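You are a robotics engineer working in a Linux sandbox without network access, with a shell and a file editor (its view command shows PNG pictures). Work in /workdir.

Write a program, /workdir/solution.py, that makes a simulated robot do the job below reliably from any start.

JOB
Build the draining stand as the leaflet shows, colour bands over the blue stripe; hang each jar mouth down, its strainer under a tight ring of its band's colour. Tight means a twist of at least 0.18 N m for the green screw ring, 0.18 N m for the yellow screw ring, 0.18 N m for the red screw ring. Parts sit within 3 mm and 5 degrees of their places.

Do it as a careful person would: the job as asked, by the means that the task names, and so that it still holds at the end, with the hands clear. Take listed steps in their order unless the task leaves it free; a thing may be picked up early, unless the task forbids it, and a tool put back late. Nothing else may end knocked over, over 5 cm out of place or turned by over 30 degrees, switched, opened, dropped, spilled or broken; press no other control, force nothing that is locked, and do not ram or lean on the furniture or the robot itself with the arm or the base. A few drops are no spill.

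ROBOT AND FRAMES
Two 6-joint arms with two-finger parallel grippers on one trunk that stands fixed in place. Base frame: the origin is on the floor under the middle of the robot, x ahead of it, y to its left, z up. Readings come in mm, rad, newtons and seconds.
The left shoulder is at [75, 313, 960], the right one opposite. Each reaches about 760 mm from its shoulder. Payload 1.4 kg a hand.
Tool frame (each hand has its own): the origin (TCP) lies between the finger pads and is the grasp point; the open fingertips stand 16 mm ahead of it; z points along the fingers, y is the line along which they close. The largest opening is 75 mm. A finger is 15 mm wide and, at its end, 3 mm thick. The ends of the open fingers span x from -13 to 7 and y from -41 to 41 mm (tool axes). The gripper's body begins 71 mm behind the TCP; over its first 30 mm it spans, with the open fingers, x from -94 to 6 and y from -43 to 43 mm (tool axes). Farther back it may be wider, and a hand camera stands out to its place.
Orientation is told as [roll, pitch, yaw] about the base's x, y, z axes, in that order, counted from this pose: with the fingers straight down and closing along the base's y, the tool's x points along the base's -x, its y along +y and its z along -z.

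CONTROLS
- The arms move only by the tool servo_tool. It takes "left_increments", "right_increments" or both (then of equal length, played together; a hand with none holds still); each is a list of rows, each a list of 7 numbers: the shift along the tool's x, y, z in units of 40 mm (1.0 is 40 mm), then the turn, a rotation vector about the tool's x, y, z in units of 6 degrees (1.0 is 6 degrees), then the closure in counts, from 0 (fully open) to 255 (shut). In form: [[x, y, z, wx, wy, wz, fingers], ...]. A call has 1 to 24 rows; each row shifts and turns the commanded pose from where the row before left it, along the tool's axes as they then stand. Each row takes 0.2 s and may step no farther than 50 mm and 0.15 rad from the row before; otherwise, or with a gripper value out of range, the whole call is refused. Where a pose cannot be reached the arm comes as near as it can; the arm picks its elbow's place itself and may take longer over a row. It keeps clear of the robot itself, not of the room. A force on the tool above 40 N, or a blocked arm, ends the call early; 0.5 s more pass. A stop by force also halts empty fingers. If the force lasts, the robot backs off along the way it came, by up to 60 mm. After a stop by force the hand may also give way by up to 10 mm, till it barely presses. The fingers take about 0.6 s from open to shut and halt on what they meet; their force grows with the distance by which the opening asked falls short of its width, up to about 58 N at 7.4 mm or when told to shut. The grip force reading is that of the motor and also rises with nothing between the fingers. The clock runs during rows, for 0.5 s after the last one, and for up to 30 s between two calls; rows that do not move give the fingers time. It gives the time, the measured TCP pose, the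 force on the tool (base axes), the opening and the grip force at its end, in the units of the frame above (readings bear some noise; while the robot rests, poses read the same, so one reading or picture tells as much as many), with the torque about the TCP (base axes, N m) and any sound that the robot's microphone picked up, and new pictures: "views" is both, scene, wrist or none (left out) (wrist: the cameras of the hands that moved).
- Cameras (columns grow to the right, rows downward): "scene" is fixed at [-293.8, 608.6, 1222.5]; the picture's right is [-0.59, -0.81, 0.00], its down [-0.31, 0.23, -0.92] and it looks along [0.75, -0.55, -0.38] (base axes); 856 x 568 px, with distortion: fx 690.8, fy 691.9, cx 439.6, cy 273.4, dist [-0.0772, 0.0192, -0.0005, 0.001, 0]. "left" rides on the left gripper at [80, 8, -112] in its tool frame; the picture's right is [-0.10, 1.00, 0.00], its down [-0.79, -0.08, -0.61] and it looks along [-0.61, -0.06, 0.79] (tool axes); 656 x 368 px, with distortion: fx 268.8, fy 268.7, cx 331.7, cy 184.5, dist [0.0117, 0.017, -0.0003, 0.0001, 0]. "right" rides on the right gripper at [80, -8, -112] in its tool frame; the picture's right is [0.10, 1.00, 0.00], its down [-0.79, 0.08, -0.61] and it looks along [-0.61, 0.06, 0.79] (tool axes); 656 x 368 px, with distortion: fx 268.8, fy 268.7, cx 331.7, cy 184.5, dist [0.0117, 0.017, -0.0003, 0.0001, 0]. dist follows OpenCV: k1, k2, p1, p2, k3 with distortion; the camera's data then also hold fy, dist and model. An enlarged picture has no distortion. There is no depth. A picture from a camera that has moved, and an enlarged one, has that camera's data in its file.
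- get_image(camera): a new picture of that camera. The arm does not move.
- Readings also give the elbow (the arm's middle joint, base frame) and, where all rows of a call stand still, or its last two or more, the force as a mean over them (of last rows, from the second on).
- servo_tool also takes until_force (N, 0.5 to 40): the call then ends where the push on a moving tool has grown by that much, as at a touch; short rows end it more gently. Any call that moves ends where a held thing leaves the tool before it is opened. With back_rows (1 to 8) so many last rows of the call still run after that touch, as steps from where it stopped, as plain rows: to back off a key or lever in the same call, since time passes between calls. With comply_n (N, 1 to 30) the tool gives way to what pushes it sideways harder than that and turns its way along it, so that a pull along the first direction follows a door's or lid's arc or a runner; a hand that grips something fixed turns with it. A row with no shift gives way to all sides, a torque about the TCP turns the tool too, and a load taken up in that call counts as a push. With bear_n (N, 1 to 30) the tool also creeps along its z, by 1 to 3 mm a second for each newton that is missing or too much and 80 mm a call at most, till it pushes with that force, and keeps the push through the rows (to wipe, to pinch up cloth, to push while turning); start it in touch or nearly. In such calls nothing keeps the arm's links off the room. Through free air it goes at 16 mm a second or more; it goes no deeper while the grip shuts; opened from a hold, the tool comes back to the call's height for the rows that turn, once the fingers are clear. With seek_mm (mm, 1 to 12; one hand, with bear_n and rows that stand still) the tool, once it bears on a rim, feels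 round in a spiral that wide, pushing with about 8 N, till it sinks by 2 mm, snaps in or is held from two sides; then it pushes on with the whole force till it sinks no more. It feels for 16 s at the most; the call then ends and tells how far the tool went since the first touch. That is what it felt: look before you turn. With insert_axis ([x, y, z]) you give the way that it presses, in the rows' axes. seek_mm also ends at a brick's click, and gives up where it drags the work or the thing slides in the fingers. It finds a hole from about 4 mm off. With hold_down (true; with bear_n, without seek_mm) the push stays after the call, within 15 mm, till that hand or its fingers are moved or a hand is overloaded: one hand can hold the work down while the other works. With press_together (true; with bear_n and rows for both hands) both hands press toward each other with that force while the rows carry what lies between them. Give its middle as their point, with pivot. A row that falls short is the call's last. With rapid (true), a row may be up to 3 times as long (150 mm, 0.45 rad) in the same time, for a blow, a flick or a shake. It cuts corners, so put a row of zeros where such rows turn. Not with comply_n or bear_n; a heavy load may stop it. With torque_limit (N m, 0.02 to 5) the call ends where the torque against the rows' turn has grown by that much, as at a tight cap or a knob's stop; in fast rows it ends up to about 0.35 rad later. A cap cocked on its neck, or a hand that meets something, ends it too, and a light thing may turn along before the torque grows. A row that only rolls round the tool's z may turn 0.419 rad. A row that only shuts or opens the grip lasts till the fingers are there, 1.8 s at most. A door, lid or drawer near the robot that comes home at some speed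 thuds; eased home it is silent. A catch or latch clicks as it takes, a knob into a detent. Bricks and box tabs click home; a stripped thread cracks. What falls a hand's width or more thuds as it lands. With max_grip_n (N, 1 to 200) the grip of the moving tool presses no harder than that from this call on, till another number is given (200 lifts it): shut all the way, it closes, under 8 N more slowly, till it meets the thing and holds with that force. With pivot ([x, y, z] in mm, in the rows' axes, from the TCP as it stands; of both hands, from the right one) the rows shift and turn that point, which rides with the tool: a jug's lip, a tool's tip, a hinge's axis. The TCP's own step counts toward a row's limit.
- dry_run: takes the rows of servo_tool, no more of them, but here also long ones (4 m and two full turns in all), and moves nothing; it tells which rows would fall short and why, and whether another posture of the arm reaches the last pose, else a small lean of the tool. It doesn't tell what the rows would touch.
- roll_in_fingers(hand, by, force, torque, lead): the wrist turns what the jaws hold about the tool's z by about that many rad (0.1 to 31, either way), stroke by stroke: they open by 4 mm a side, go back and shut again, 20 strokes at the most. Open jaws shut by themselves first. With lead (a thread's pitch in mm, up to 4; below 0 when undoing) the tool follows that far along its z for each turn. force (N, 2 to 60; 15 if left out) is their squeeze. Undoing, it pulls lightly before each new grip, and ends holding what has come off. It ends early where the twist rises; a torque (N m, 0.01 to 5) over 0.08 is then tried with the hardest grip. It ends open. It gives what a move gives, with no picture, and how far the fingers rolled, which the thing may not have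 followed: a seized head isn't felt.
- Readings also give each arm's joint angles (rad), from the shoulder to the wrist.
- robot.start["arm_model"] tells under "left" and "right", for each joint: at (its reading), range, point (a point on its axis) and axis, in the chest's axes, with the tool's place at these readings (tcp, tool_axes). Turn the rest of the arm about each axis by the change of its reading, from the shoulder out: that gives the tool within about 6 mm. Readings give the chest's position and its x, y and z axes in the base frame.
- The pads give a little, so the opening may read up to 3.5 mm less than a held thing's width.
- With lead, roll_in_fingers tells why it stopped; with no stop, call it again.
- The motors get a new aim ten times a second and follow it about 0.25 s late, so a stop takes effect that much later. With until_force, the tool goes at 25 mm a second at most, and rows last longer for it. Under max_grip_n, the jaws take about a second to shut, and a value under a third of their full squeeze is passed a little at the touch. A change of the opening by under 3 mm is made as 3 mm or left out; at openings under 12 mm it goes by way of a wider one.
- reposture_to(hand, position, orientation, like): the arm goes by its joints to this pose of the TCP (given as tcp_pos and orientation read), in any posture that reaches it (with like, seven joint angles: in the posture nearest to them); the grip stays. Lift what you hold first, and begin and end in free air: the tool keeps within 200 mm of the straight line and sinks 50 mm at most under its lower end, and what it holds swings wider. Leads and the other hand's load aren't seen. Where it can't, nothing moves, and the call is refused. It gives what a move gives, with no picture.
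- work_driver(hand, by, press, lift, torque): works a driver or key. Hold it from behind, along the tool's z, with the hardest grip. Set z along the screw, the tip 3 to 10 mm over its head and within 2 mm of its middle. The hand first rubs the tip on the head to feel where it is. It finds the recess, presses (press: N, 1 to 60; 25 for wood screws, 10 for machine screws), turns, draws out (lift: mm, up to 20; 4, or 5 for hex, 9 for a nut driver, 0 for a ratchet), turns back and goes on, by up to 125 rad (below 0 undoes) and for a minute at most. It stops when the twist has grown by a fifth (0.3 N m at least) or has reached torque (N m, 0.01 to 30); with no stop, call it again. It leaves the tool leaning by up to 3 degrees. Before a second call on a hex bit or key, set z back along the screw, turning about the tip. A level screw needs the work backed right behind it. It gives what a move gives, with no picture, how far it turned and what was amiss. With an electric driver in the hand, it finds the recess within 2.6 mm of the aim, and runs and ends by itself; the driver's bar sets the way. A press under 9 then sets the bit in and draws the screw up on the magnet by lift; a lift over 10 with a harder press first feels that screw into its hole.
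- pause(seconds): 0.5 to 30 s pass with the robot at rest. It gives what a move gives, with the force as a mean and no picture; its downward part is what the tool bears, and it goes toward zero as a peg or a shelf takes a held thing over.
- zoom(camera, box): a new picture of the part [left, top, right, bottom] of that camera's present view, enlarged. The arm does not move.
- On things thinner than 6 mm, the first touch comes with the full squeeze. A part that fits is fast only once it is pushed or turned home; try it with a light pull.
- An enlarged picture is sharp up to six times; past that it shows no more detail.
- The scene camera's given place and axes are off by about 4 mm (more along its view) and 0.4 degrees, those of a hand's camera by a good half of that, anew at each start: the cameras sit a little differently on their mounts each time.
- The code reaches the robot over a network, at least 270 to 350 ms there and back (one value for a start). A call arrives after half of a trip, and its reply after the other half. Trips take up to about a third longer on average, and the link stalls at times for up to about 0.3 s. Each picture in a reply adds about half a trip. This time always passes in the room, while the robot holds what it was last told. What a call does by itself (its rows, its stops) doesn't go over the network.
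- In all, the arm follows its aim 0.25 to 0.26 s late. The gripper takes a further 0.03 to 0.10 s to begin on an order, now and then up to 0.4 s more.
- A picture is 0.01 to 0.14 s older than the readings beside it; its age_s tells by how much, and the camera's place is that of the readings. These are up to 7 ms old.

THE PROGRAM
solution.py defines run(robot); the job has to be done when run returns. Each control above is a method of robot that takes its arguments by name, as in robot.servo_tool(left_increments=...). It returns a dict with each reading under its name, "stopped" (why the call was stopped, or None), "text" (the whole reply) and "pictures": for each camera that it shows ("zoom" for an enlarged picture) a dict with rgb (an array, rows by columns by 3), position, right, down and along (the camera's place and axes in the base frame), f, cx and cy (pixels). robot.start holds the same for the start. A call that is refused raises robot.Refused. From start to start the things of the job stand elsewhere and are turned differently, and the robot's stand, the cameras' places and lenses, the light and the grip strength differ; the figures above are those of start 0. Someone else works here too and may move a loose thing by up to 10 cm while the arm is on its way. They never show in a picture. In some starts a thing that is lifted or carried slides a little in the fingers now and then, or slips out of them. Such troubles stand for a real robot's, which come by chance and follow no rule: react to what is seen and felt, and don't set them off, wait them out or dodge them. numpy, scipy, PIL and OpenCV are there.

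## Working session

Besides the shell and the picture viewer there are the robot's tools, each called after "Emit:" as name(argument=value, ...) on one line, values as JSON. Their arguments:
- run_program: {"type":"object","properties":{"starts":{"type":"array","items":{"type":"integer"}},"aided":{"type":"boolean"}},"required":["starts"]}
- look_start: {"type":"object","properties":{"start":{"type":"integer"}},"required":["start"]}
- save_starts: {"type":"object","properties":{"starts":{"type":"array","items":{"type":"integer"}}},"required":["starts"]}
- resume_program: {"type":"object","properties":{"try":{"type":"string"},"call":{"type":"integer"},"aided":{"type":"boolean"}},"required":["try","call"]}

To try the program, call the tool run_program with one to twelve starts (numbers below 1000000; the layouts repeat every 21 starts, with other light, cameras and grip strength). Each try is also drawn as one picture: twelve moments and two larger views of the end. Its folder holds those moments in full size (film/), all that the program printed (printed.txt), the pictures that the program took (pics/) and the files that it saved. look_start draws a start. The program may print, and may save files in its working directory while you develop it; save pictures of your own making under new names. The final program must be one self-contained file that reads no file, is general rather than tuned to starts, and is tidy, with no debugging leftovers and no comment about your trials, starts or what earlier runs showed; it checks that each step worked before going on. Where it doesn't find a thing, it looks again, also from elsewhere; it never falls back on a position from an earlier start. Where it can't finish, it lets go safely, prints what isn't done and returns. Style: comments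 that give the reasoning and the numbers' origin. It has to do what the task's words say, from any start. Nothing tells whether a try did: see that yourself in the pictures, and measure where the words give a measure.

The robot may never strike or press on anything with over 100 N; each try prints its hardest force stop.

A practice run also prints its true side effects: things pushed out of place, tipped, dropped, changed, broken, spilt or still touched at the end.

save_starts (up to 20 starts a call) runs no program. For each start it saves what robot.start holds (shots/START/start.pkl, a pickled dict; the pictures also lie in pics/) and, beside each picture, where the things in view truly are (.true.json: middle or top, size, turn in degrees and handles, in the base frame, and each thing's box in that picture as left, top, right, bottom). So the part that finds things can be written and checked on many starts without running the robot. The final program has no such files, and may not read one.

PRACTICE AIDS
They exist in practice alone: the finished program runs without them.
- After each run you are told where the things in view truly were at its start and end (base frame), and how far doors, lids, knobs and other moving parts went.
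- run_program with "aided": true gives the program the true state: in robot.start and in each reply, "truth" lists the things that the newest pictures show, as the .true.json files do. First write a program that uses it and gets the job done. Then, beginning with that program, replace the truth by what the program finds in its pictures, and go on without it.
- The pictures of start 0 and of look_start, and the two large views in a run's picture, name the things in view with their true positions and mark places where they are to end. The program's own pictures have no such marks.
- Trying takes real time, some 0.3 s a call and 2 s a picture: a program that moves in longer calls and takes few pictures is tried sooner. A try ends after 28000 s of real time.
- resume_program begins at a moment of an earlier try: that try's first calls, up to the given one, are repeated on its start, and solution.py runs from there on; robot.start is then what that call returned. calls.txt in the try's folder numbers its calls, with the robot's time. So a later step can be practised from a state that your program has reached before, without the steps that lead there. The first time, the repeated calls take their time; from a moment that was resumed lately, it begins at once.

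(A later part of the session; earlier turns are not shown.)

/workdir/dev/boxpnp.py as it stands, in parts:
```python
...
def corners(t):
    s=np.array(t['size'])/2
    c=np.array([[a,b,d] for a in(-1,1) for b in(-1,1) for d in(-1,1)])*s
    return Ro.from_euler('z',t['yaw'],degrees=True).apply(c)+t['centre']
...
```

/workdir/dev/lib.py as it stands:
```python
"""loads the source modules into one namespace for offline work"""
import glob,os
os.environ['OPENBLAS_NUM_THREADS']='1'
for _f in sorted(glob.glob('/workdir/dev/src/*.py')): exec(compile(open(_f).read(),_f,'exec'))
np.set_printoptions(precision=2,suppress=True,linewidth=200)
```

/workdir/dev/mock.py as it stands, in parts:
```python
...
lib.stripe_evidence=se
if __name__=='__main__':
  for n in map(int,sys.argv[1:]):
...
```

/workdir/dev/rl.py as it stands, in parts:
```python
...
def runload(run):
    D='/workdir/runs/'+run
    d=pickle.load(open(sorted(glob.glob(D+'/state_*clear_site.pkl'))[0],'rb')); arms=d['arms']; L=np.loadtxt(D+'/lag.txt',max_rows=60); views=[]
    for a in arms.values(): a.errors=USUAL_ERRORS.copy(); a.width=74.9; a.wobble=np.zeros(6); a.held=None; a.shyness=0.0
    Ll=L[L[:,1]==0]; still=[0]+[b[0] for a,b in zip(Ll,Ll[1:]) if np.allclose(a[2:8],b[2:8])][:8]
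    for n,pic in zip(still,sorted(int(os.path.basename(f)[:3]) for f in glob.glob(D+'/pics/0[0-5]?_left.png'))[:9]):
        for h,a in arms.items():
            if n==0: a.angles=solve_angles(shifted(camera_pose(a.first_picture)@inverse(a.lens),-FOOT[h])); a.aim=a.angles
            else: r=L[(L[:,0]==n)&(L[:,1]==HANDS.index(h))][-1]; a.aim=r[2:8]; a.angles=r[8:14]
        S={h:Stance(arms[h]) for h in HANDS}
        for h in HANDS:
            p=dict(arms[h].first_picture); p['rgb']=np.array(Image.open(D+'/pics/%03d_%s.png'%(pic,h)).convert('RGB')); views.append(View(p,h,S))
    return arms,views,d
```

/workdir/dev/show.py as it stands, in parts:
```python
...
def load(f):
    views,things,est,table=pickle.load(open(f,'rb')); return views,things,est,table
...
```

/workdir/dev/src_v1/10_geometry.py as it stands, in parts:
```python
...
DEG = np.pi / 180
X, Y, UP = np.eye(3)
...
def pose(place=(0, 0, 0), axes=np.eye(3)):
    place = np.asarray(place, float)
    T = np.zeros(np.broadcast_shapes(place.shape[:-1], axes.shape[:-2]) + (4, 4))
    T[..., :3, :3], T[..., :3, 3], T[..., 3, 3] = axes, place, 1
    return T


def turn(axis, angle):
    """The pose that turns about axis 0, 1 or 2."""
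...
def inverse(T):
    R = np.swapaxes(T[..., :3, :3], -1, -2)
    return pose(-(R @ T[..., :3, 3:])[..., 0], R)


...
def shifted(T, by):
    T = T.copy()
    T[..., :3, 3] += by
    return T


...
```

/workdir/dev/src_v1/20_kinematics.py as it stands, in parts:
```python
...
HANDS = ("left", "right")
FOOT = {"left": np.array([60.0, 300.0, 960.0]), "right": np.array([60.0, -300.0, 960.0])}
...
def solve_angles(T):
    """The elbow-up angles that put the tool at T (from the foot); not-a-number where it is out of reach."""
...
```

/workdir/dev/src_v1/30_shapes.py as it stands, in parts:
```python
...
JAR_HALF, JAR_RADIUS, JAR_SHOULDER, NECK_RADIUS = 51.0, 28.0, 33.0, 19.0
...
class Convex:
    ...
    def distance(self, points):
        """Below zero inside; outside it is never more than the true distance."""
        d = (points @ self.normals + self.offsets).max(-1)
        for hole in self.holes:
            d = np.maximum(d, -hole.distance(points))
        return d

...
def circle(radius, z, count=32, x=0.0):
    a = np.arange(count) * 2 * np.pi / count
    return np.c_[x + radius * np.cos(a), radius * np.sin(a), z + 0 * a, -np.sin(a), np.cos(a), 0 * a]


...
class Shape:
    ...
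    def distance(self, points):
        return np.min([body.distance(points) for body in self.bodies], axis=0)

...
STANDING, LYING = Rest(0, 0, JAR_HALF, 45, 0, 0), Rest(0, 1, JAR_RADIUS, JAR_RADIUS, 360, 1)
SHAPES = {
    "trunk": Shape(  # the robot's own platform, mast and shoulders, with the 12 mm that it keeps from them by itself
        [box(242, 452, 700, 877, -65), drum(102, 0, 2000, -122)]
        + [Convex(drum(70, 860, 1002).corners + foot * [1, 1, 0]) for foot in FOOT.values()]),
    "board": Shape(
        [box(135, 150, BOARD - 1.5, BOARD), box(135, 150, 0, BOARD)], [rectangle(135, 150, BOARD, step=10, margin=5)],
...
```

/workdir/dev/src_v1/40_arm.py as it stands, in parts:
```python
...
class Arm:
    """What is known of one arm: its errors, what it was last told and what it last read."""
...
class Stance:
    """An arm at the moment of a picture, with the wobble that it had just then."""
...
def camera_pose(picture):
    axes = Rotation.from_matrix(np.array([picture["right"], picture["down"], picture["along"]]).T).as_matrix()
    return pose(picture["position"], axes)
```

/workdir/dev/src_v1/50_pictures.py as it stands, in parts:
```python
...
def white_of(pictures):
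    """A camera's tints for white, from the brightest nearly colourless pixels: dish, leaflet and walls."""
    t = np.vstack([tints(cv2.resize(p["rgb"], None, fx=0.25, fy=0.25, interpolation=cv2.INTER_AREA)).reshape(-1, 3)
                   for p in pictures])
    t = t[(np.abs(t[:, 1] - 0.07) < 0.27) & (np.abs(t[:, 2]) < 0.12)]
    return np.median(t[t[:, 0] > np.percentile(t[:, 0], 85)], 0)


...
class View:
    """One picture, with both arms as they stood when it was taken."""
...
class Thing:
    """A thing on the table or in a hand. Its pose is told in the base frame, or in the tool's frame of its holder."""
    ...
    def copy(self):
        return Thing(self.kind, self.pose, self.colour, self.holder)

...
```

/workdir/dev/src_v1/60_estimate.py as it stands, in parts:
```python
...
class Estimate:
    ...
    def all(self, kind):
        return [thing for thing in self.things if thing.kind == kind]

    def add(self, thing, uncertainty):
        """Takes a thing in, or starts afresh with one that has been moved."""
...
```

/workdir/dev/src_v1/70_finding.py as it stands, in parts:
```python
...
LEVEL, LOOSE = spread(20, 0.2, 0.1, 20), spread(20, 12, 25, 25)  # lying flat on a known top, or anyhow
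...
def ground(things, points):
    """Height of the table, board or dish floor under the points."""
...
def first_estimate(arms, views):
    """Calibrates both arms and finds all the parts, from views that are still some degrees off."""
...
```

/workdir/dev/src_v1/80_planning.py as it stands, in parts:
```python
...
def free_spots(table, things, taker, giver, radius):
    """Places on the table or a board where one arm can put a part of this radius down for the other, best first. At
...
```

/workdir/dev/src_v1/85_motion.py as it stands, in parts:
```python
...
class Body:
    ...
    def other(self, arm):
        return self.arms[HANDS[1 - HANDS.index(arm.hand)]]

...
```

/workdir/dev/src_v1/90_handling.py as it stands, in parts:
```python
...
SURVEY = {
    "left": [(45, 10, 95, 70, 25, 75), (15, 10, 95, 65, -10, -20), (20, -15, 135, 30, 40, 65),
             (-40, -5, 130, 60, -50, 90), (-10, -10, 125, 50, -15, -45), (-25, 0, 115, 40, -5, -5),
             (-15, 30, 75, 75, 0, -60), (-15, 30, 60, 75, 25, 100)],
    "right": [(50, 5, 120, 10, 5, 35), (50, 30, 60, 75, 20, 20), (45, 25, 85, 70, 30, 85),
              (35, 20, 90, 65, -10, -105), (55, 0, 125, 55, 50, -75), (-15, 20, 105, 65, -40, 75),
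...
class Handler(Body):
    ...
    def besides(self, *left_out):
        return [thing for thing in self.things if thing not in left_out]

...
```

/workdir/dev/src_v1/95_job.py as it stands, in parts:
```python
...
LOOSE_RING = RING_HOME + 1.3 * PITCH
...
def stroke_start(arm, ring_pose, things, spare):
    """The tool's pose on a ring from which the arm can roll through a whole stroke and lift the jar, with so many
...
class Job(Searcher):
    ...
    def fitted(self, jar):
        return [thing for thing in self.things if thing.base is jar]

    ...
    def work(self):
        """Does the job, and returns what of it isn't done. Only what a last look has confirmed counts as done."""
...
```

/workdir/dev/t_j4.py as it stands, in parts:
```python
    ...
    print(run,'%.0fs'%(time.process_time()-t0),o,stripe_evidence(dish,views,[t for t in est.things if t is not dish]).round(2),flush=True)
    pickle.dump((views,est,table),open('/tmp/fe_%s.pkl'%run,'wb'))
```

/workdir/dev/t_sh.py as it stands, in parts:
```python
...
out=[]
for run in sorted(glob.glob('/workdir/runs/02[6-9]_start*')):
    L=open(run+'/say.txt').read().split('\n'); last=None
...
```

```bash
cd /workdir/dev/src; cat 70_finding.py
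```

```text
# ----------------------------------------------------------------------------------------------------------------
# Finding things. All views vote on where a colour lies over the table; the thing's cross-section is slid over
# these votes, and the best guesses are then fitted to the pictures' edges.
# ----------------------------------------------------------------------------------------------------------------

WHOLE_TABLE = ((170, -700), (930, 760))  # what lies beyond, neither arm can reach
LOOKS = {"board": "blue", "leaflet": "white", "cloth": "white", "dish": "white", "bar": "wood", "leg": "wood",
         "jar": "jade", "strainer": "steel"}
LEVEL, LOOSE = spread(20, 0.2, 0.1, 20), spread(20, 12, 25, 25)  # lying flat on a known top, or anyhow
VIEW_DOUBT = spread(0.7, 0.7, 0.3, 0.3)  # what a single view may be off by
# The flat parts have nearly the same outline when they are turned over about their widest rim.
FLIPS = {"ring": pose(0 * UP, DOWN), "strainer": pose((2 * STRAINER_HALF - FLANGE) * UP, DOWN)}


def ground(things, points):
    """Height of the table, board or dish floor under the points."""
    height = np.full(np.shape(points)[:-1], TABLE)
    for thing in things:
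        if thing.kind in ("board", "dish"):
            inside = (np.abs((points[..., :2] - thing.pose[:2, 3]) @ thing.pose[:2, :2]) < thing.shape.corners.max(0)[:2])
            height = np.where(inside.all(-1), TABLE + (BOARD if thing.kind == "board" else DISH_FLOOR), height)
    return height


def votes(views, colour, points, screens=()):
    """The share of the views that see the colour at each point, other than on the screens. Near views count most."""
    yes, seen = 0, 0.05
    for view in views:
        pixels = view.project(points)
        weight = view.within(pixels) * np.minimum(1, 400 / norm(points - view.camera[:3, 3])) ** 2
        yes, seen = yes + weight * view.sample(pixels, colour, screens), seen + weight * view.sample(pixels, "lit")
    return (yes / seen).astype(np.float32)


def table_top(views):
    """The table's outline: the least rectangle round all that shows its colour."""
    xs, ys = np.arange(100, 1150, 8.0), np.arange(-900, 1000, 8.0)
    points = np.stack(np.broadcast_arrays(xs[:, None], ys, TABLE), -1)
    bare = np.maximum(votes(views, "table", points), votes(views, "blue", points + BOARD * UP)) > 0.6
    _, labels, stats, _ = cv2.connectedComponentsWithStats(cv2.morphologyEx(bare.astype(np.uint8), cv2.MORPH_OPEN,
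                                                                            np.ones((4, 4))))
    bare &= (labels > 0) & (stats[labels, cv2.CC_STAT_AREA] > 300)
    corners = cv2.boxPoints(cv2.minAreaRect(points[bare][:, :2].astype(np.float32)))
    return Convex([(x, y, z) for x, y in corners for z in (-1e4, 1e4)])


def lookalikes(colour, things):
    """Those of the things on the table that could be mistaken for one of this colour."""
    colours = set(colour.replace("steel", "steel white").split())
    return [thing for thing in things if thing.colour and not thing.holder and colours & set(thing.colour.split())]


def guesses(kind, colour, views, table, things, area, count, rests=None):
    """Up to count poses for each way of lying, as (score, pose), best first."""
    shape = SHAPES[kind]
    cell = np.clip(shape.radius / 12, 3, 10)
    border = shape.radius + 4 * cell
    xs, ys = (np.arange(a - border, b + border, cell) for a, b in zip(*area))
    flat = np.stack(np.broadcast_arrays(xs[:, None], ys, 0.0), -1)
    floor = ground([] if kind in ("board", "dish", "leaflet") else things, flat)
    on_table = table.distance(flat) < (-18 if colour == "steel" else 0)  # the grey floor beyond the edge is much like steel
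    steps = cell * np.arange(-int(border / cell), int(border / cell) + 1)
    screens = lookalikes(colour, things)
    found = []
    for rest in rests or shape.rests:
        level = flat + (floor + rest.level)[..., None] * UP
        share = votes(views, colour, level, screens) * on_table
        patch = np.stack(np.broadcast_arrays(steps[:, None], steps, rest.level), -1)
        spins = np.arange(0, rest.period + 1e-6, max(4 * DEG, 1.5 * cell / shape.radius))
        scores = []
        for spin in spins:
            section = local(turn(2, spin) @ rest.pose, patch)
            inside = np.any([body.distance(section) < 0.2 for body in shape.coloured], 0).astype(np.float32)
            rim = cv2.dilate(inside, cv2.getStructuringElement(cv2.MORPH_ELLIPSE, (7, 7))) - inside
            scores.append(cv2.filter2D(share, -1, inside / inside.sum() - 0.7 * rim / rim.sum()))
        score, best_spin = np.max(scores, 0), spins[np.argmax(scores, 0)]
        score[((flat[..., :2] < area[0]) | (flat[..., :2] > area[1])).any(-1) | ~on_table] = 0
        for other in things:
            if other.holder is None:
                score[other.distance(level) < 2] = 0
        for _ in range(count):
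            at = np.unravel_index(score.argmax(), score.shape)
            if score[at] > 0.1:
                found.append((score[at], pose(flat[at] + floor[at] * UP) @ turn(2, best_spin[at]) @ rest.pose))
            score[norm(flat - flat[at]) < 0.9 * shape.radius] = 0
    return sorted(found, key=lambda guess: -guess[0])


def refine(thing, views, others, uncertainty, rounds):
    """Fits one thing to the views, which stay as they are."""
    start, seen = thing.pose, []
    for seen in searches(views, [thing], others, rounds):
        for share in (1 / 2, 1 / 3):
            H = np.diag(uncertainty ** -2.0)
            pull = -H @ difference(start, thing.pose)
            for sighting in seen:
                (H6, pull6), axes = sighting.equations(share, VIEW_DOUBT), sighting.axes()
                H, pull = H + axes.T @ H6 @ axes, pull + axes.T @ pull6
            thing.pose = nudged(thing.pose, np.linalg.solve(H, pull))
    return seen


def sweep(thing, views, others, uncertainty):
    """Tries thousands of poses round the thing's, and keeps the one whose edges, all together, lie on the sharpest
    steps. Edge by edge, a fit would slip onto a neighbouring one, as on the dish's narrow rim."""
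    seen = [sighting.steps(uncertainty) for sighting in sightings(views, [thing], others)]
    if seen:
        sharpness, rows = (np.vstack(part) for part in zip(*seen))
        last, best, random = sharpness.shape[1] - 1, np.zeros(6), np.random.default_rng(0)
        for share in (1, 0.6, 0.35, 0.2, 0.1):
            changes = best + share * uncertainty * random.normal(size=(1000, 6))
            places = np.clip((changes @ rows.T + last / 2).round().astype(int), 0, last)
            score = cv2.GaussianBlur(sharpness, (9, 1), 1.5 * share)[np.arange(len(rows)), places].mean(1)
            best = changes[(score - 0.004 * norm(changes / uncertainty) ** 2).argmax()]
        thing.pose = nudged(thing.pose, best)


class Fix:
    """Where one view by itself puts a thing. It takes a sighting's place in the joint estimate."""

    def __init__(self, sighting, others, uncertainty):
        self.view, self.thing, self.axes = sighting.view, sighting.thing, sighting.axes
        trial, others = self.thing.copy(), [other for other in others if other is not self.thing]
        sweep(trial, [self.view], others, uncertainty)
        self.seen = refine(trial, [self.view], others, uncertainty, [(1, False), (0.6, False)])
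        self.sureness = sum((seen.equations(1 / 3, MODEL_DOUBT)[0] for seen in self.seen), np.zeros((6, 6)))
        self.pose = inverse(self.view.camera) @ trial.seen_from(self.view)

    def equations(self, *_):
        """A fix that is more than five times its own error from what all else says counts less and less."""
        miss = difference(self.thing.seen_from(self.view), self.view.camera @ self.pose)
        H = self.sureness / (1 + miss @ self.sureness @ miss / 25)
        return H, H @ miss


def agreement(seen):
    """How well the pictures bear a pose out, from 0 to 1: half by the colour along its outline, half by its edges.
    Steel that is in a hand mirrors the black fingers, so there only the edges count."""
    contrast = np.concatenate([np.zeros(3)] + [s.contrast() for s in seen])
    hits = np.concatenate([np.zeros(3)] + [s.misses() < s.reach / 2.5 for s in seen])
    if seen and seen[0].thing.holder and seen[0].thing.colour == "steel":
        return hits.mean()
    return (contrast.mean() + hits.mean()) / 2


def best_views(thing, views, others, count):
    """The views that show the most of the thing from the nearest."""
    seen = sightings(views, [thing], others)
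    worth = [len(s.edges) * np.median(norm(s.locate()[3])) for s in seen]
    return [seen[i].view for i in np.argsort(worth)[::-1][:count]]


def laid_flat(thing, things, lean=5 * DEG, height=2.5):
    """The thing's pose set exactly on the top under it or in its seat, if it lies as nearly so as that; else None."""
    floor = ground([other for other in things if other is not thing], thing.pose[:3, 3])
    ways = [(shifted(rest.pose, floor * UP), thing.shape.round and rest.period) for rest in thing.shape.rests]
    if thing.base and thing.seat is not None:
        ways = [(thing.base.pose @ thing.seat, False)]
    for T, can_roll in ways:
        up = unit(UP - thing.pose[:3, 2] * thing.pose[2, 2]) if can_roll else thing.pose[:3, :3] @ T[2, :3]
        rise = T[2, 3] - thing.pose[2, 3]
        if angle_between(up, UP) < lean and abs(rise) < height:
            return nudged(thing.pose, np.r_[0, 0, rise, cross(up, UP)])
    return None


def colour_rounds(shape):
    reach = max(10, shape.radius / 5)
    return [(reach, True)] * 2 + [(reach / 2, True), (reach / 3, True), (3, False), (1.5, False)]


def implausible(thing, things):
    """What counts against the pose of a small part that isn't held: each mm that it would lie inside the table, a board
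    or the dish, or float over all that could bear it, beyond the 3 mm that its place may be off by."""
    corners = carry(thing.place(), thing.shape.corners)
    apart = [(other.kind, other.distance(corners).min()) for other in things if not other.holder]
    apart.append(("table", corners[:, 2].min() - TABLE))
    sunk = max([-gap for kind, gap in apart if kind in ("table", "board", "dish")] + [3]) - 3
    afloat = max(min(gap for _, gap in apart), 3) - 3
    return (0.08 * sunk + min(0.02 * afloat, 0.15)) * (thing.shape.round and not thing.holder)


def ways_to_lie(kind, T, things):
    """Level poses and leaning ones that a part may truly have if its cross-section suggests T."""
    def propped(start, uphill, lift, lean):
        return nudged(start, np.r_[lift * UP, cross(uphill, UP) * lean * DEG])

    # A cross-section hardly tells a lying part's two ends apart, nor a board's length from its width.
    lying = abs(T[2, 2]) < 0.5
    spins = (0, 90) if kind == "board" else (0, 180) if lying else (0,)
    level, leaning = [nudged(T, np.r_[0, 0, 0, 0, 0, spin * DEG]) for spin in spins], []
    rim = circle(SHAPES[kind].radius, 0, 16)[:, :3]
    steps = ground(things, T[:3, 3] + rim) - ground(things, T[:3, 3])
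    if lying and "jar" in kind:  # each of its many rims may be taken for the next one, and either end may be propped up
        leaning = [propped(start, end * start[:3, 2], 16, 24) for start in level for end in (-1, 1)]
        level = [start @ pose(slide * UP) for start in level for slide in (0, -14, 14)]
    elif kind in FLIPS and np.ptp(steps):  # at a board's edge it may lie on it, beside it or across it
        leaning = [propped(start, unit(steps @ rim), steps.max() - 2, lean) for start in level for lean in (24, 50)]
        level = [shifted(start, step * UP) for start in level for step in np.unique(steps)]
    return level, leaning


def fit_guess(kind, colour, T, views, things):
    """The ways to fit a guess to the views, as (agreement, thing)."""
    near, rounds = best_views(Thing(kind, T, colour), views, things, 6), colour_rounds(SHAPES[kind])

    def fit(start, flat):
        """The usual way of lying wins a close call, and lying flat wins over leaning on something."""
        thing = Thing(kind, start, colour)
        seen = refine(thing, near, things, LEVEL if flat else LOOSE, rounds if flat else rounds[:2] + rounds)
        return agreement(seen) + 0.05 * (start[2, 2] > 0.5) - 0.06 * (not flat) - implausible(thing, things), thing

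    level, leaning = ways_to_lie(kind, T, things)
    fits = [fit(start, True) for start in level]
    leaning += [thing.pose for merit, thing in fits if thing.shape.round and merit > 0.12]
    tilted = [fit(start, False) for start in leaning]
    merit, thing = max(fits + tilted, key=lambda fit: fit[0])
    if kind in FLIPS and merit > 0.25 and laid_flat(thing, things) is None:  # a poor guess may only have led to its place
        place = pose([*thing.pose[:2, 3], ground(things, thing.pose[:3, 3])])
        fits += [fit(place @ rest.pose, True) for rest in thing.shape.rests[:2]]
    return fits + tilted


def find(kind, colour, views, table, things, area=WHOLE_TABLE, count=1, rests=None):
    """Up to count things of a kind that are not among the known ones, as (agreement, thing), best first."""
    options = guesses(kind, colour, views, table, things, area, count + 1, rests)
    if kind == "cloth":  # it has no edges to fit
        return [(1.0, Thing(kind, T, colour)) for _, T in options[:1]]
    fits = [fit for score, T in options if score > 0.4 * options[:count][-1][0]
            for fit in fit_guess(kind, colour, T, views, things)]
    found, taken = [], lookalikes(colour, things)
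    for merit, thing in sorted(fits, key=lambda fit: -fit[0]):
        middle = thing.pose[:3, 3]
        if all(other.distance(middle) > 0 and norm(other.pose[:3, 3] - middle) > 28 for other in taken):
            found.append((merit, thing))
            taken.append(thing)
    return found[:count]


def uncertainty_of(thing, things):
    """Sets a thing exactly on the top under it if it lies nearly so, and tells how sure its pose then is."""
    flat = laid_flat(thing, things)
    if flat is None:
        return spread(5, 3, 6, 6)
    thing.pose = flat
    return spread(5, 0.15, 0.05, 5)


PARTS = [("board", None, 2), ("dish", None, 1), ("bar", None, 1), *[("ring", colour, 1) for colour in BANDS],
         ("leg", None, 2), ("leaflet", None, 1), ("cloth", None, 1), ("jar", None, 3), ("strainer", None, 3)]
SURE = 0.5  # the agreement from which a small part needs no closer look


def convincing(merit, thing):
    """Chance fits stay under about 0.25 and true ones pass 0.45. But a jar is so faint that it may get only 0.32, and
    so may a board, whose edges hide behind what lies on it; nothing else is like a board, though."""
    return merit > {"jar": 0.29, "board": 0.2}.get(thing.kind, 0.38)


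def first_estimate(arms, views):
    """Calibrates both arms and finds all the parts, from views that are still some degrees off."""
    table, rough = table_top(views), Estimate(arms)
    for kind, colour, _ in PARTS:
        if kind in ("dish", "bar", "board", "ring"):
            colour = colour or LOOKS[kind]
            options = guesses(kind, colour, views, table, [], WHOLE_TABLE, 1, SHAPES[kind].rests[:1])
            if options:
                rough.add(Thing(kind, options[0][1], colour), spread(25, 6 if kind in ("bar", "ring") else 0.1, 0.1, 10))
    rounds = [(reach, True) for reach in (60, 45, 34, 25, 18, 13, 10, 7, 5, 4)]
    rough.adjust(views, searches(views, rough.things, rough.things, rounds))
    for _ in range(2):
        table, estimate = table_top(views), Estimate(arms)
        add_missing(estimate, views, table, PARTS[:7])
        rounds = [(10, True), (7, True), (5, True), (4, False), (2.5, False), (1.5, False)]
        estimate.adjust(views, searches(views, estimate.things, estimate.things, rounds))
    add_missing(estimate, views, table, PARTS)
    estimate.adjust(views, searches(views, estimate.things, estimate.things, [(3, False), (2, False), (1.5, False)]))
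    return estimate, table


def add_missing(estimate, views, table, parts):
    for kind, colour, count in parts:
        colour = colour or LOOKS[kind]
        missing = count - sum(thing.colour == colour for thing in estimate.all(kind))
        rests = SHAPES[kind].rests[:None if SHAPES[kind].round else 1]  # legs and bar come in their holders
        found = find(kind, colour, views, table, estimate.things, WHOLE_TABLE, missing, rests) if missing else []
        for merit, thing in found:
            thing.merit = merit
            if merit > SURE if thing.shape.round else convincing(merit, thing):
                estimate.add(thing, uncertainty_of(thing, estimate.things))


def long_wall(dish, side):
    """Points on one of the dish's long outer walls: three where its 60 mm stripe would be, and four beside that."""
    return carry(dish.pose, np.array([(x, side * 54.0, 7) for x in (-20, 0, 20, -60, -45, 45, 60)]))


def stripe_evidence(dish, views, things):
    """How sure the stripe is to be on the dish's -y wall, and on its +y wall. In the wall's shade it looks nearly
    black. A view that shows it adds up to 0.6, and one that shows a plain wall takes off up to 0.2."""
    evidence = np.zeros(2)
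    for side, view in itertools.product((-1, 1), views):
        wall = long_wall(dish, side)
        pixels, toward = view.project(wall), unit(view.camera[:3, 3] - wall[1])
        if side * dish.pose[:3, 1] @ toward > 0.3 and view.within(pixels).all() and not hidden_by(things, view, wall).any():
            brightness = tints(view.sample(pixels[None]))[0, :, 0]
            evidence[int(side > 0)] += np.clip(np.median(brightness[3:]) - np.median(brightness[:3]) - 0.3, -0.2, 0.6)
    return evidence


def shows_mesh(ring, view):
    """Whether an enlarged view shows a strainer through the ring. Its 1 mm holes make the brightness swing by 20 % or
    more about the mean of the surroundings; the inside of a bare jar, by under 2 %."""
    steps = np.arange(-11, 11.1, 0.25)
    disc = np.stack(np.broadcast_arrays(steps[:, None], steps, 0.0), -1)
    points = carry(ring.pose, disc.reshape(-1, 3))
    inside = (norm(disc) < 11) & ~hidden_by([ring], view, points).reshape(disc.shape[:2])
    brightness = tints(view.sample(view.project(points).reshape(*disc.shape[:2], 2)))[..., 0]
    return np.median(np.abs(brightness - cv2.GaussianBlur(brightness, (0, 0), 3))[inside]) > 0.05


def read_bands(bar, views):
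    """Turns the bar's frame so that its bands lie toward -y, and tells the place of each colour's hole along it."""
    patch = np.c_[tuple(grid((-7, 0, 7), (-35.5, -33), (BAR_HALF,)))]
    points = np.stack([patch + x * X for x in HOLES])
    readings = []
    for T in (bar.pose, bar.pose @ turn(2, np.pi)):
        shares = {colour: votes(views, colour, carry(T, points)).mean(-1) for colour in BANDS}
        for order in itertools.permutations(BANDS):
            readings.append((sum(shares[colour][i] for i, colour in enumerate(order)), T, order))
    _, bar.pose, order = max(readings, key=lambda reading: reading[0])
    return dict(zip(order, HOLES))
```

Emit:
save_starts(starts=[122,124])

```text
shots/122: start.pkl, pics/000_scene.true.json, pics/000_right.true.json, pics/000_left.true.json
shots/124: start.pkl, pics/000_scene.true.json, pics/000_right.true.json, pics/000_left.true.json
```

```bash
cd /workdir/dev/src; cat 40_arm.py 20_kinematics.py; sed -n 1,90p 50_pictures.py
```

```text
# ----------------------------------------------------------------------------------------------------------------
# Where the hands truly are. The readings come from the motors, so they miss the joints' zero errors, how the arm
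# stands on its foot, how it bends under its own weight and the play in its gears. The pictures tell these.
# ----------------------------------------------------------------------------------------------------------------

ZEROS, STAND, MOUNT, BEND = slice(0, 6), slice(6, 12), slice(12, 18), slice(18, 24)
# What to expect of them, and within how much: the hand is 2 to 6 degrees and some mm off, the camera's mount 2 mm
# and 0.2 degrees. The bend is in rad for each metre of the hand's lever; light wrists give most.
USUAL_ERRORS = np.r_[np.zeros(18), np.array([0, 1.6, -0.6, 4.7, 8.5, 0]) * DEG]
ERROR_SPREAD = np.r_[np.array([0.7, 1, 1, 3, 2.5, 4]) * DEG, 10, 6, 8, np.array([0.4, 1.2, 0.3]) * DEG,
                     2.2, 2.2, 2.2, [0.25 * DEG] * 3, np.array([0.01, 0.6, 0.7, 1, 2.5, 0.01]) * DEG]
PLAY = np.array([0.1, 0.02, 0.02, 0.0, 0.05, 0.05]) * DEG  # how far each link trails its motor
STICKING = np.array([0.12, 0.25, 0.1, 0.1, 0.14, 0.13]) * DEG  # how far each motor trails its aim
STIFFNESS = np.array([80, 90, 90, 9, 10, 10.0])  # N m for each rad by which a motor is kept from its aim
WOBBLE_SPREAD = np.r_[[0.6] * 3, [0.12 * DEG] * 3]  # what all of this leaves unexplained in any one posture


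class Arm:
    """What is known of one arm: its errors, what it was last told and what it last read."""

    def __init__(self, hand, start):
        self.hand, self.errors = hand, USUAL_ERRORS.copy()
        self.angles = read_angles(start, hand)
        self.aim = self.angles.copy()
        self.closure, self.width = 0.0, start[hand + "_grip_width"]
        self.first_picture = start["pictures"][hand]
        self.lens = inverse(read_pose(start, hand)) @ camera_pose(self.first_picture)
        self.held, self.held_width = None, 0.0
        self.white = np.zeros(3)
        self.wobble = np.zeros(6)
        self.shyness = 0.0  # mm that it keeps from the robot beyond the usual, as it has been held back before
        self.force, self.torque = np.zeros(3), np.zeros(3)

    def frames(self, angles, errors=None):
        """Where the links truly are at these readings."""
        e = self.errors if errors is None else errors
        foot = nudged(pose(FOOT[self.hand]), e[..., STAND])
        return [foot @ F for F in links(angles + e[..., ZEROS] + e[..., BEND] * levers(angles))]

    def tool_at(self, angles):
        return self.frames(angles)[3]

    def angles_for(self, T):
        """The readings at which the tool truly is at T."""
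        foot = nudged(pose(FOOT[self.hand]), self.errors[STAND])
        angles = solve_angles(inverse(foot) @ T) - self.errors[ZEROS]
        return angles - self.errors[BEND] * levers(angles)

    def link_angles(self):
        """The readings, less the play: a link trails its motor on the side away from where the motor pulls."""
        return self.angles - PLAY * np.tanh((self.aim - self.angles) / 0.002)

    def tool(self):
        return nudged(self.tool_at(self.link_angles()), self.wobble)

    def holding(self):
        """Whether the fingers are shut on the width that they should be; their pads give by up to 3.5 mm."""
        return self.closure == 255 and self.held_width - 4.5 < self.width < self.held_width + 3

    def balls(self, angles, width, loaded=False):
        """Centres and radii of balls that fill the arm, from the shoulder out, then its hand and what that holds."""
        *frames, tool = self.frames(angles)
        sets = [(carry(F, balls[:, :3]), balls[:, 3]) for F, balls in zip(frames, LINK_BALLS)] + [hand_balls(tool, width)]
        if loaded and self.held:
            points = carry(self.held.pose, self.held.shape.filling())
            sets.append((carry(tool, points), np.ones(len(points))))
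        return np.concatenate([centres for centres, _ in sets], -2), np.concatenate([radii for _, radii in sets])


def lead_for(angles, force, point=(0, 0, 0)):
    """How far beyond the angles the aims must lie for a point of the tool to push with this force (N) and no other."""
    ahead = (links(angles[..., None, :] + 1e-3 * np.eye(6))[3] - links(angles)[3][..., None, :, :]) @ np.r_[point, 1]
    return (ahead[..., :3] * force[..., None, :]).sum(-1) / STIFFNESS


class Stance:
    """An arm at the moment of a picture, with the wobble that it had just then."""

    def __init__(self, arm):
        self.arm, self.angles, self.width = arm, arm.link_angles(), arm.width
        self.wobble = np.zeros(6)
        self.balls = arm.balls(self.angles, self.width)
        self.own_hand = hand_shape(self.width, 3.0)
        self.update()

    def update(self):
        """Works out the tool's pose, and how it changes with the arm's errors and the wobble."""
        step = 1e-5
        errors = self.arm.errors + np.vstack([np.zeros(len(ERROR_SPREAD)), step * np.eye(len(ERROR_SPREAD))])
        tools = nudged(self.arm.frames(self.angles, errors)[3], self.wobble)
        cameras = tools @ self.arm.lens @ nudged(np.eye(4), errors[:, MOUNT])
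        self.tool, self.camera = tools[0], cameras[0]
        self.tool_slope = np.c_[difference(tools[0], tools[1:]).T / step, np.eye(6)]
        self.camera_slope = np.c_[difference(cameras[0], cameras[1:]).T / step,
                                  moved_to(self.camera[:3, 3] - self.tool[:3, 3])]


def moved_to(lever):
    """Turns a small change of pose at one point of a body into that at the point lever away from it."""
    M = np.eye(6)
    M[:3, 3:] = cross(np.eye(3), lever).T
    return M


def camera_pose(picture):
    axes = Rotation.from_matrix(np.array([picture["right"], picture["down"], picture["along"]]).T).as_matrix()
    return pose(picture["position"], axes)


# ----------------------------------------------------------------------------------------------------------------
# The arm in closed form. The lengths and ranges are those of robot.start["arm_model"]; the six angles are counted
# so that both arms share one formula (all zero: upper arm, forearm and tool point straight up).
# ----------------------------------------------------------------------------------------------------------------

HANDS = ("left", "right")
FOOT = {"left": np.array([60.0, 300.0, 960.0]), "right": np.array([60.0, -300.0, 960.0])}
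SHOULDER, UPPER_ARM, FOREARM, WRIST, TOOL = (20, 0, 0), 264.0, (-60, 0, 245), 74.0, (44, 0, 166.3)
# The ranges, less a margin. The elbow stays 20 degrees short of stretched, where it would lose its hold on the reach.
LOWEST = np.array([-120, -85, 34, -85, -82, -115]) * DEG
HIGHEST = np.array([120, 115, 170, 85, 82, 115]) * DEG


def links(angles):
    """The frames of upper arm, forearm, wrist and tool, from the arm's foot."""
    a = np.moveaxis(angles, -1, 0)
    upper = turn(2, a[0]) @ pose(SHOULDER) @ turn(1, a[1])
    fore = upper @ pose(UPPER_ARM * UP) @ turn(1, a[2])
    wrist = fore @ pose(FOREARM) @ turn(1, a[3])
    return upper, fore, wrist, wrist @ pose(WRIST * UP) @ turn(0, a[4]) @ turn(2, a[5]) @ pose(TOOL)


def solve_angles(T):
    """The elbow-up angles that put the tool at T (from the foot); not-a-number where it is out of reach."""
    centre = T[..., :3, 3] - T[..., :3, :3] @ np.array(TOOL)
    heading = np.arctan2(centre[..., 1], centre[..., 0])
    M = turn(2, -heading) @ T
    pitch = np.arctan2(M[..., 0, 2], M[..., 2, 2]) % (2 * np.pi)
    out = norm(centre[..., :2]) - SHOULDER[0] - WRIST * np.sin(pitch)
    up = centre[..., 2] - WRIST * np.cos(pitch)
    fore = norm(FOREARM)
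    cosine = (out ** 2 + up ** 2 - UPPER_ARM ** 2 - fore ** 2) / (2 * UPPER_ARM * fore)
    bend = np.arccos(np.where(np.abs(cosine) < 1, cosine, np.nan))
    lift = np.arctan2(out, up) - np.arctan2(fore * np.sin(bend), UPPER_ARM + fore * cosine)
    elbow = bend + np.arctan2(-FOREARM[0], FOREARM[2])
    return np.stack([heading, lift, elbow, pitch - lift - elbow, -np.arcsin(np.clip(M[..., 1, 2], -1, 1)),
                     np.arctan2(M[..., 1, 0], M[..., 1, 1])], -1)


def leeway(angles):
    """How far the angles keep from the ends of their ranges (rad); below zero where they can't be taken."""
    return np.nan_to_num(np.minimum(angles - LOWEST, HIGHEST - angles).min(-1), nan=-9.0)


def levers(angles):
    """The lever (m) that the hand's weight has about each joint."""
    upper, fore, wrist, tool = links(angles)
    hand = carry(tool, np.array([[-40.0, 0, -120]]))[..., 0, :]
    joints = [(upper, 1), (fore, 1), (wrist, 1), (wrist @ pose(WRIST * UP), 0)]
    arms = [cross(F[..., :3, k], hand - F[..., :3, 3])[..., 2] / -1000 for F, k in joints]
    return np.stack([0 * arms[0], *arms, 0 * arms[0]], -1)


def read_pose(reply, hand):
    return pose(reply[hand + "_tcp_pos"], Rotation.from_euler("xyz", reply[hand + "_orientation"]).as_matrix() @ DOWN)


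def read_angles(reply, hand):
    return solve_angles(shifted(read_pose(reply, hand), -FOOT[hand]))


# ----------------------------------------------------------------------------------------------------------------
# Pictures.
# ----------------------------------------------------------------------------------------------------------------


def ramp(value, zero, one):
    return np.clip((value - zero) / (one - zero), 0, 1)


def tints(rgb):
    """Brightness, warmth (red over blue) and greenness, as logarithms, so that shade changes only the first."""
    r, g, b = np.moveaxis(np.log(rgb.astype(np.float32) + 4), -1, 0)
    return np.stack([np.maximum(np.maximum(r, g), b), r - b, g - (r + b) / 2], -1)


def white_of(pictures):
    """A camera's tints for white, from the brightest nearly colourless pixels: dish, leaflet and walls."""
    t = np.vstack([tints(cv2.resize(p["rgb"], None, fx=0.25, fy=0.25, interpolation=cv2.INTER_AREA)).reshape(-1, 3)
                   for p in pictures])
    t = t[(np.abs(t[:, 1] - 0.07) < 0.27) & (np.abs(t[:, 2]) < 0.12)]
    return np.median(t[t[:, 0] > np.percentile(t[:, 0], 85)], 0)


# How well a pixel fits each colour, from its brightness v, warmth w and greenness g against white. The limits lie
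# half way between the materials: (w, g) is about (0.45, 0.05) for the table, (0.8, 0.16) for the wooden parts,
# (-0.23, 0.04) for the boards, (-0.1, 0.11) for the jars and (-0.05, -0.01) for the strainers' steel.
COLOURS = {
    "lit": lambda v, w, g: np.maximum(ramp(v, -1.6, -1.25), ramp(np.hypot(w, 2 * g), 0.5, 0.8) * ramp(v, -2.2, -1.8)),
    "table": lambda v, w, g: ramp(w, 0.18, 0.28) * ramp(w, 0.72, 0.62) * ramp(np.abs(g - 0.05), 0.07, 0.045),
    "blue": lambda v, w, g: ramp(w, -0.08, -0.16) * ramp(g, 0.085, 0.06),
    "white": lambda v, w, g: ramp(np.abs(w - 0.03), 0.19, 0.1) * ramp(np.abs(g), 0.065, 0.035) * ramp(v, -1.1, -0.7),
    "steel": lambda v, w, g: ramp(np.abs(w + 0.02), 0.15, 0.09) * ramp(g, 0.028, 0.008) * ramp(g, -0.08, -0.05),
    "jade": lambda v, w, g: ramp(g - 0.2 * np.maximum(w, 0), 0.05, 0.08) * ramp(w, 0.35, 0.25) * ramp(g, 0.3, 0.22),
    "wood": lambda v, w, g: ramp(w, 0.5, 0.68) * ramp(g, 0.085, 0.125) * ramp(g - 0.27 * w, 0.03, -0.02),
    "green": lambda v, w, g: ramp(g - 0.25 * np.maximum(w, 0), 0.22, 0.4) * ramp(w, 0.6, 0.4),
    "yellow": lambda v, w, g: ramp(w, 0.6, 0.9) * ramp(g - 0.25 * w, 0.0, 0.07),
    "red": lambda v, w, g: ramp(g, -0.1, -0.3),
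}


class View:
    """One picture, with both arms as they stood when it was taken."""

    def __init__(self, picture, hand, stances):
        self.stances, self.stance = stances, stances[hand]
        self.other = stances[HANDS[1 - HANDS.index(hand)]]
        self.image = cv2.GaussianBlur(picture["rgb"], (0, 0), 0.7)
        self.size = np.array(self.image.shape[1::-1])
        self.focal = np.array([picture["f"], picture.get("fy", picture["f"])])
        self.centre = np.array([picture["cx"], picture["cy"]])
        self.lens = picture.get("dist", np.zeros(5))
        self.maps = {}

    @property
    def camera(self):
        return self.stance.camera

    def project(self, points):
        p = local(self.camera, points)
        x, y = np.moveaxis(p[..., :2] / np.maximum(p[..., 2:], 1), -1, 0)
        k1, k2, p1, p2 = self.lens[:4]
        r2 = np.minimum(x * x + y * y, 4)
        k = 1 + k1 * r2 + k2 * r2 * r2
        return np.stack([x * k + 2 * p1 * x * y + p2 * (r2 + 2 * x * x),
                         y * k + 2 * p2 * x * y + p1 * (r2 + 2 * y * y)], -1) * self.focal + self.centre

    def within(self, pixels, border=3):
        return ((pixels > border) & (pixels < self.size - 1 - border)).all(-1)

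    def colour(self, name):
        """How well each pixel fits a colour, or any of several, as in "green jade"."""
        if name not in self.maps:
            t = tints(cv2.GaussianBlur(self.image, (0, 0), 0.7)) - self.stance.arm.white.astype(np.float32)
            v, w, g = np.moveaxis(t, -1, 0)
            shade = 1 - 0.35 * np.clip(v, -1.5, 0)  # the cameras' tone curve makes colours stronger in the shade
            fit = np.max([COLOURS[one](v, w / shade, g / shade) for one in name.split()], 0)
            self.maps[name] = (fit * (self.past_hands() if name == "lit" else self.colour("lit"))).astype(np.uint8)
        return self.maps[name]

    def past_hands(self):
        """A mask that is 255 where neither hand nor arm covers the picture."""
        mask = np.full(self.image.shape[:2], 255, np.uint8)
        for body in self.stance.own_hand.bodies:
            self.blank(mask, carry(self.stance.tool, body.corners))
        centres, radii = self.other.balls
        depths = local(self.camera, centres)[:, 2]
        for pixel, depth, radius in zip(self.project(centres), depths, radii):
            if depth > 60 and np.abs(pixel).max() < 1e4:
                cv2.circle(mask, pixel.astype(int).tolist(), int(self.focal[0] * (radius + 2) / depth), 0, -1)
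```

```bash
cd /workdir/dev; cat > rc.py <<'E'
"""rebuilds the survey of a clean run from its pictures"""
from devrun import *
import glob,json,os
from PIL import Image
def pic(f):
    p=json.load(open(f[:-4]+'.json')); p['rgb']=np.array(Image.open(f).convert('RGB')); return p
def cleanload(run):
    D='/workdir/runs/'+run; n=int(run.split('start')[1]); start=pickle.load(open(f'/workdir/shots/{n}/start.pkl','rb'))
    arms={h:Arm(h,start) for h in HANDS}; shots=[]
    for k,f in enumerate(sorted(glob.glob(D+'/pics/0[0-5]?_left.png'))[:9]):
        P={h:pic(f.replace('left',h)) for h in HANDS}
        for h,a in arms.items():
            a.angles=solve_angles(shifted(camera_pose(P[h])@inverse(a.lens),-FOOT[h])); a.aim=np.array(SURVEY[h][k-1])*DEG if k else a.angles.copy()
        shots.append((P,{h:Stance(a) for h,a in arms.items()}))
    for h,a in arms.items(): a.white=white_of([p[h] for p,_ in shots])
    return arms,[View(p[h],h,S) for p,S in shots for h in HANDS]
if __name__=='__main__':
    for run in sys.argv[1:]:
        arms,views=cleanload(run); est,table=first_estimate(arms,views)
        print(run,table.corners[::2,:2].round())
        for t in est.things: print('  ',t.kind,t.colour,t.pose[:3,3].round(),'tilt %.0f yaw %.0f'%(np.degrees(np.arccos(t.pose[2,2])),np.degrees(np.arctan2(t.pose[1,0],t.pose[0,0]))))
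        pickle.dump((views,est,table),open('/tmp/fe_%s.pkl'%run,'wb'))
E
(python rc.py 030_start122 > /tmp/a.txt 2>&1 & python rc.py 030_start124 > /tmp/b.txt 2>&1; wait); cat /tmp/a.txt /tmp/b.txt; python - <<'E'
import json,glob
for n in (122,124):
    seen={}
    for f in glob.glob(f'/workdir/shots/{n}/pics/*.true.json'):
        d=json.load(open(f)); d=d if isinstance(d,list) else d.get('things',d.get('truth'))
        for t in d: seen[tuple(t['centre'])]=t
    print(n,[(t['name'],t['centre'],t.get('yaw'),t.get('tilt')) for t in seen.values()])
E
```

```text
030_start122 [[ 314.  729.]
 [ 324. -646.]
 [1150. -640.]
 [1140.  735.]]
   board blue [ 530. -270.  735.] tilt 0 yaw 91
   board blue [528. 376. 735.] tilt 0 yaw 82
   dish white [533.  44. 735.] tilt 0 yaw 94
   bar wood [540. 456. 765.] tilt 0 yaw 171
   ring green [387. 297. 753.] tilt 0 yaw 4
   ring yellow [425. 362. 753.] tilt 0 yaw 4
   ring red [514. 349. 753.] tilt 0 yaw -5
   leg wood [613. 334. 785.] tilt 0 yaw 82
   leg wood [604. 274. 786.] tilt 0 yaw 81
   leaflet white [845.  81. 735.] tilt 0 yaw -89
   cloth white [ 681. -559.  735.] tilt 0 yaw 159
   jar jade [651.  54. 786.] tilt 0 yaw -2
   jar jade [ 388. -161.  796.] tilt 0 yaw 1
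   jar jade [ 749. -246.  763.] tilt 90 yaw 95
   strainer steel [ 594. -171.  752.] tilt 0 yaw 0
   strainer steel [426.  40. 742.] tilt 0 yaw 0
   strainer steel [ 425. -284.  752.] tilt 0 yaw -0
030_start124 [[ 262.  828.]
 [ 276. -544.]
 [1104. -535.]
 [1089.  837.]]
   board blue [ 473. -160.  735.] tilt 0 yaw 91
   board blue [455. 466. 735.] tilt 0 yaw 89
   dish white [472. 144. 735.] tilt 0 yaw 98
   bar wood [457. 547. 765.] tilt 0 yaw -1
   ring green [321. 354. 753.] tilt 0 yaw 2
   ring yellow [355. 439. 753.] tilt 0 yaw 3
   ring red [445. 437. 753.] tilt 0 yaw 3
   leg wood [545. 435. 785.] tilt 0 yaw 89
   leg wood [544. 375. 785.] tilt 0 yaw 89
   leaflet white [789. 110. 735.] tilt 0 yaw -81
   cloth white [ 631. -449.  735.] tilt 0 yaw 7
   jar jade [607.   9. 786.] tilt 0 yaw 2
   jar jade [ 581. -268.  796.] tilt 0 yaw 2
   strainer steel [ 483. -263.  752.] tilt 0 yaw -0
   strainer steel [350. -43. 752.] tilt 0 yaw -0
   strainer steel [ 319. -234.  749.] tilt 38 yaw 0
122 [('drip dish', [527.0, 44.0, 746.0], -86.0, 0), ('holed bar', [535.0, 455.0, 765.0], -9.0, 0), ('stand leg', [607.0, 333.0, 785.0], -99.0, 0), ('stand leg', [598.0, 273.0, 785.0], -99.0, 0), ('sprouting jar', [643.0, 53.0, 786.0], 70.0, 0), ('mesh strainer', [586.0, -170.0, 751.0], -22.0, 0), ('sprouting jar', [381.0, -160.0, 796.0], 142.0, 0), ('mesh strainer', [418.0, -283.0, 751.0], 29.0, 0), ('sprouting jar', [743.0, -246.0, 762.0], 95.0, 90), ('mesh strainer', [420.0, 40.0, 741.0], -121.0, 0), ('green screw ring', [381.0, 296.0, 753.0], 72.0, 0), ('yellow screw ring', [419.0, 361.0, 753.0], -99.0, 0), ('red screw ring', [508.0, 348.0, 753.0], -99.0, 0), ('draining stand parts board', [523.0, -269.0, 740.0], -89.0, 0), ('draining stand parts board', [523.0, 376.0, 748.0], -99.0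, 0), ('napkin', [682.0, -543.0, 757.0], None, None)]
124 [('drip dish', [469.0, 142.0, 746.0], -83.0, 0), ('holed bar', [458.0, 544.0, 765.0], -2.0, 0), ('stand leg', [545.0, 431.0, 785.0], -92.0, 0), ('stand leg', [543.0, 371.0, 785.0], -92.0, 0), ('sprouting jar', [601.0, 5.0, 786.0], 147.0, 0), ('mesh strainer', [476.0, -265.0, 751.0], -179.0, 0), ('sprouting jar', [685.0, -167.0, 762.0], 97.0, 90), ('mesh strainer', [345.0, -44.0, 751.0], 47.0, 0), ('sprouting jar', [573.0, -270.0, 796.0], -94.0, 0), ('mesh strainer', [313.0, -234.0, 749.0], 75.0, 37), ('green screw ring', [320.0, 352.0, 753.0], 34.0, 0), ('yellow screw ring', [355.0, 437.0, 753.0], -92.0, 0), ('red screw ring', [445.0, 434.0, 753.0], -92.0, 0), ('napkin', [631.0, -444.0, 757.0], None, None), ('draining stand parts board', [455.0, 464.0, 748.0], -92.0, 0), ('draining stand parts board', [467.0, -162.0, 740.0], -89.0, 0)]
```

```bash
cd /workdir/dev; python - <<'E'
from devrun import *
import json,glob
for n in (122,124):
    views,est,table=pickle.load(open(f'/tmp/fe_030_start{n}.pkl','rb'))
    _,_,tr=pickle.load(open(f'est/{n%21}.pkl','rb'))
    if n==124:
        est.add(Thing('jar',pose((690,-165,763))@turn(2,97*DEG)@SHAPES['jar'].rests[-1].pose@pose((0,0,0)),'jade'),LEVEL)
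        j=est.all('jar')[-1]; j.pose[:3,3]=(690,-165,763); print(j.pose.round(2))
    pickle.dump((est,table,tr),open(f'est/{n}.pkl','wb'))
print([(r.risk,r.pose[:3,2:].round(1).T) for r in SHAPES['jar'].rests])
E
(python mock.py 122 > /tmp/a.txt 2>&1 & python mock.py 124 > /tmp/b.txt 2>&1; wait); cat /tmp/a.txt /tmp/b.txt
```

```text
[[  -0.12    0.99    0.    690.  ]
 [   0.99    0.12    0.   -165.  ]
 [   0.      0.     -1.    763.  ]
 [   0.      0.      0.      1.  ]]
[(0, array([[ 0., -0.,  1.],
       [ 0.,  0., 51.]])), (1, array([[ 0., -1.,  0.],
       [ 0.,  0., 28.]])), (inf, array([[ 0., -0., -1.],
       [ 0.,  0., 51.]]))]
122 38s 2907 S0 S2 L:leg24/0.3 L:leg48/0.6 L:bar24/0.3 R:jar0/0.3 @440,-210/119 R:str6/0.5 N7 L:rin48/1.0 H0.4 | L:jar72/1.5 @440,-330/118 R:str12/0.5 N6 (inf 1.6) L:rin6/1.2 @395,-90/75 R:rin6/0.7 H0.5 | | (inf 2.8) R:jar48/1.9 @425,-495/102 R:jar18/0.7 @440,-330/118 R:str24/0.6 N7 R:rin54/1.2 H0.2 | | []
124 37s 2823 S0 S2 L:leg18/0.3 L:leg18/0.3 L:bar18/0.3 R:jar24/0.4 @410,-135/138 R:str0/0.5 N6 L:rin30/0.9 H0.4 | (inf 2.1) R:jar54/0.8 @425,-195/153 R:jar24/0.6 @410,-135/138 R:str6/0.5 N7 L:rin30/0.9 H0.3 | | R:jar48/0.6 @410,-135/138 R:str7/0.7 N7 L:rin30/0.9 H0.3 | | []
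```

```bash
cd /workdir/dev; cat > t_w.py <<'E'
from mock import *
import mock
class M2(Mock):
    def stand_for_work(s,jar):
        for arm in s.arms.values():
            keep=s.screwer; s.screwer=arm
            spots=free_spots(s.table,s.besides(jar),arm,s.other(arm),JAR_RADIUS+12); o=[]
            for T in pose(np.reshape(spots,(-1,3)))@STANDING.pose:
                others=[t for t in s.besides(jar,*s.fitted(jar)) if not t.holder]
                lev=np.ptp(ground(others,T[:3,3]+circle(JAR_RADIUS+9,0,16)[:,:3]))==0
                sp=max([k for k in range(-3,20) if stroke_start(arm,T@pose(LOOSE_RING*UP),others,k) is not None],default=-9)
                o.append('(%.0f,%.0f %s in%.0f sp%d)'%(*T[:2,3],'' if lev else 'EDGE',-s.table.distance(T[:3,3]),sp))
            print('  ',arm.hand,'*' if keep is arm else ' ',' '.join(o)); s.screwer=keep
        print()
        return Job.stand_for_work(s,jar)
for n in map(int,sys.argv[1:]):
    mock.W=W=M2(n); print(W.work(),' '.join(W.log))
E
python t_w.py 122
```

```text
   left   (380,90  in61 sp13) (380,0  in61 sp1) (380,-60  in60 sp-9) (485,-225  in164 sp-9) (455,300  in138 sp9) (425,-210  in104 sp-9) (515,-270  in194 sp-9) (530,-195  in209 sp-9)
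   right * (380,-45  in60 sp4) (380,75  in61 sp-9) (440,-210  in119 sp5) (500,-225  in179 sp-9) (380,135  in62 sp-9) (515,-285  in194 sp-9) (485,-330  in163 sp-3) (440,-360  in118 sp7)

   left   (380,90  in61 sp13) (380,0  in61 sp1) (380,-60  in60 sp-9) (455,-225  in134 sp-9) (485,-270  in164 sp-9) (455,300  in138 sp9) (515,-225  in194 sp-9) (500,330  in183 sp-3)
   right * (380,-45  in60 sp4) (455,-225  in134 sp3) (380,75  in61 sp-9) (470,-285  in149 sp1) (515,-225  in194 sp-9) (380,135  in62 sp-9) (440,-330  in118 sp7) (500,-330  in178 sp-9)

   left   (380,75  in61 sp12) (380,15  in61 sp4) (380,135  in62 sp16) (380,-45  in60 sp-9) (455,-225  in134 sp-9) (470,345  in153 sp5) (485,-270  in164 sp-9) (515,-225  in194 sp-9)
   right * (380,-45  in60 sp4) (380,15  in61 sp-9) (455,-225  in134 sp3) (380,75  in61 sp-9) (470,-285  in149 sp1) (515,-225  in194 sp-9) (380,135  in62 sp-9) (440,-330  in118 sp7)

[] S0 S2 L:leg24/0.3 L:leg48/0.6 L:bar24/0.3 R:jar0/0.3 @440,-210/119 R:str6/0.5 N7 L:rin48/1.0 H0.4 | L:jar72/1.5 @440,-330/118 R:str12/0.5 N6 (inf 1.6) L:rin6/1.2 @395,-90/75 R:rin6/0.7 H0.5 | | (inf 2.8) R:jar48/1.9 @425,-495/102 R:jar18/0.7 @440,-330/118 R:str24/0.6 N7 R:rin54/1.2 H0.2 | |
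```

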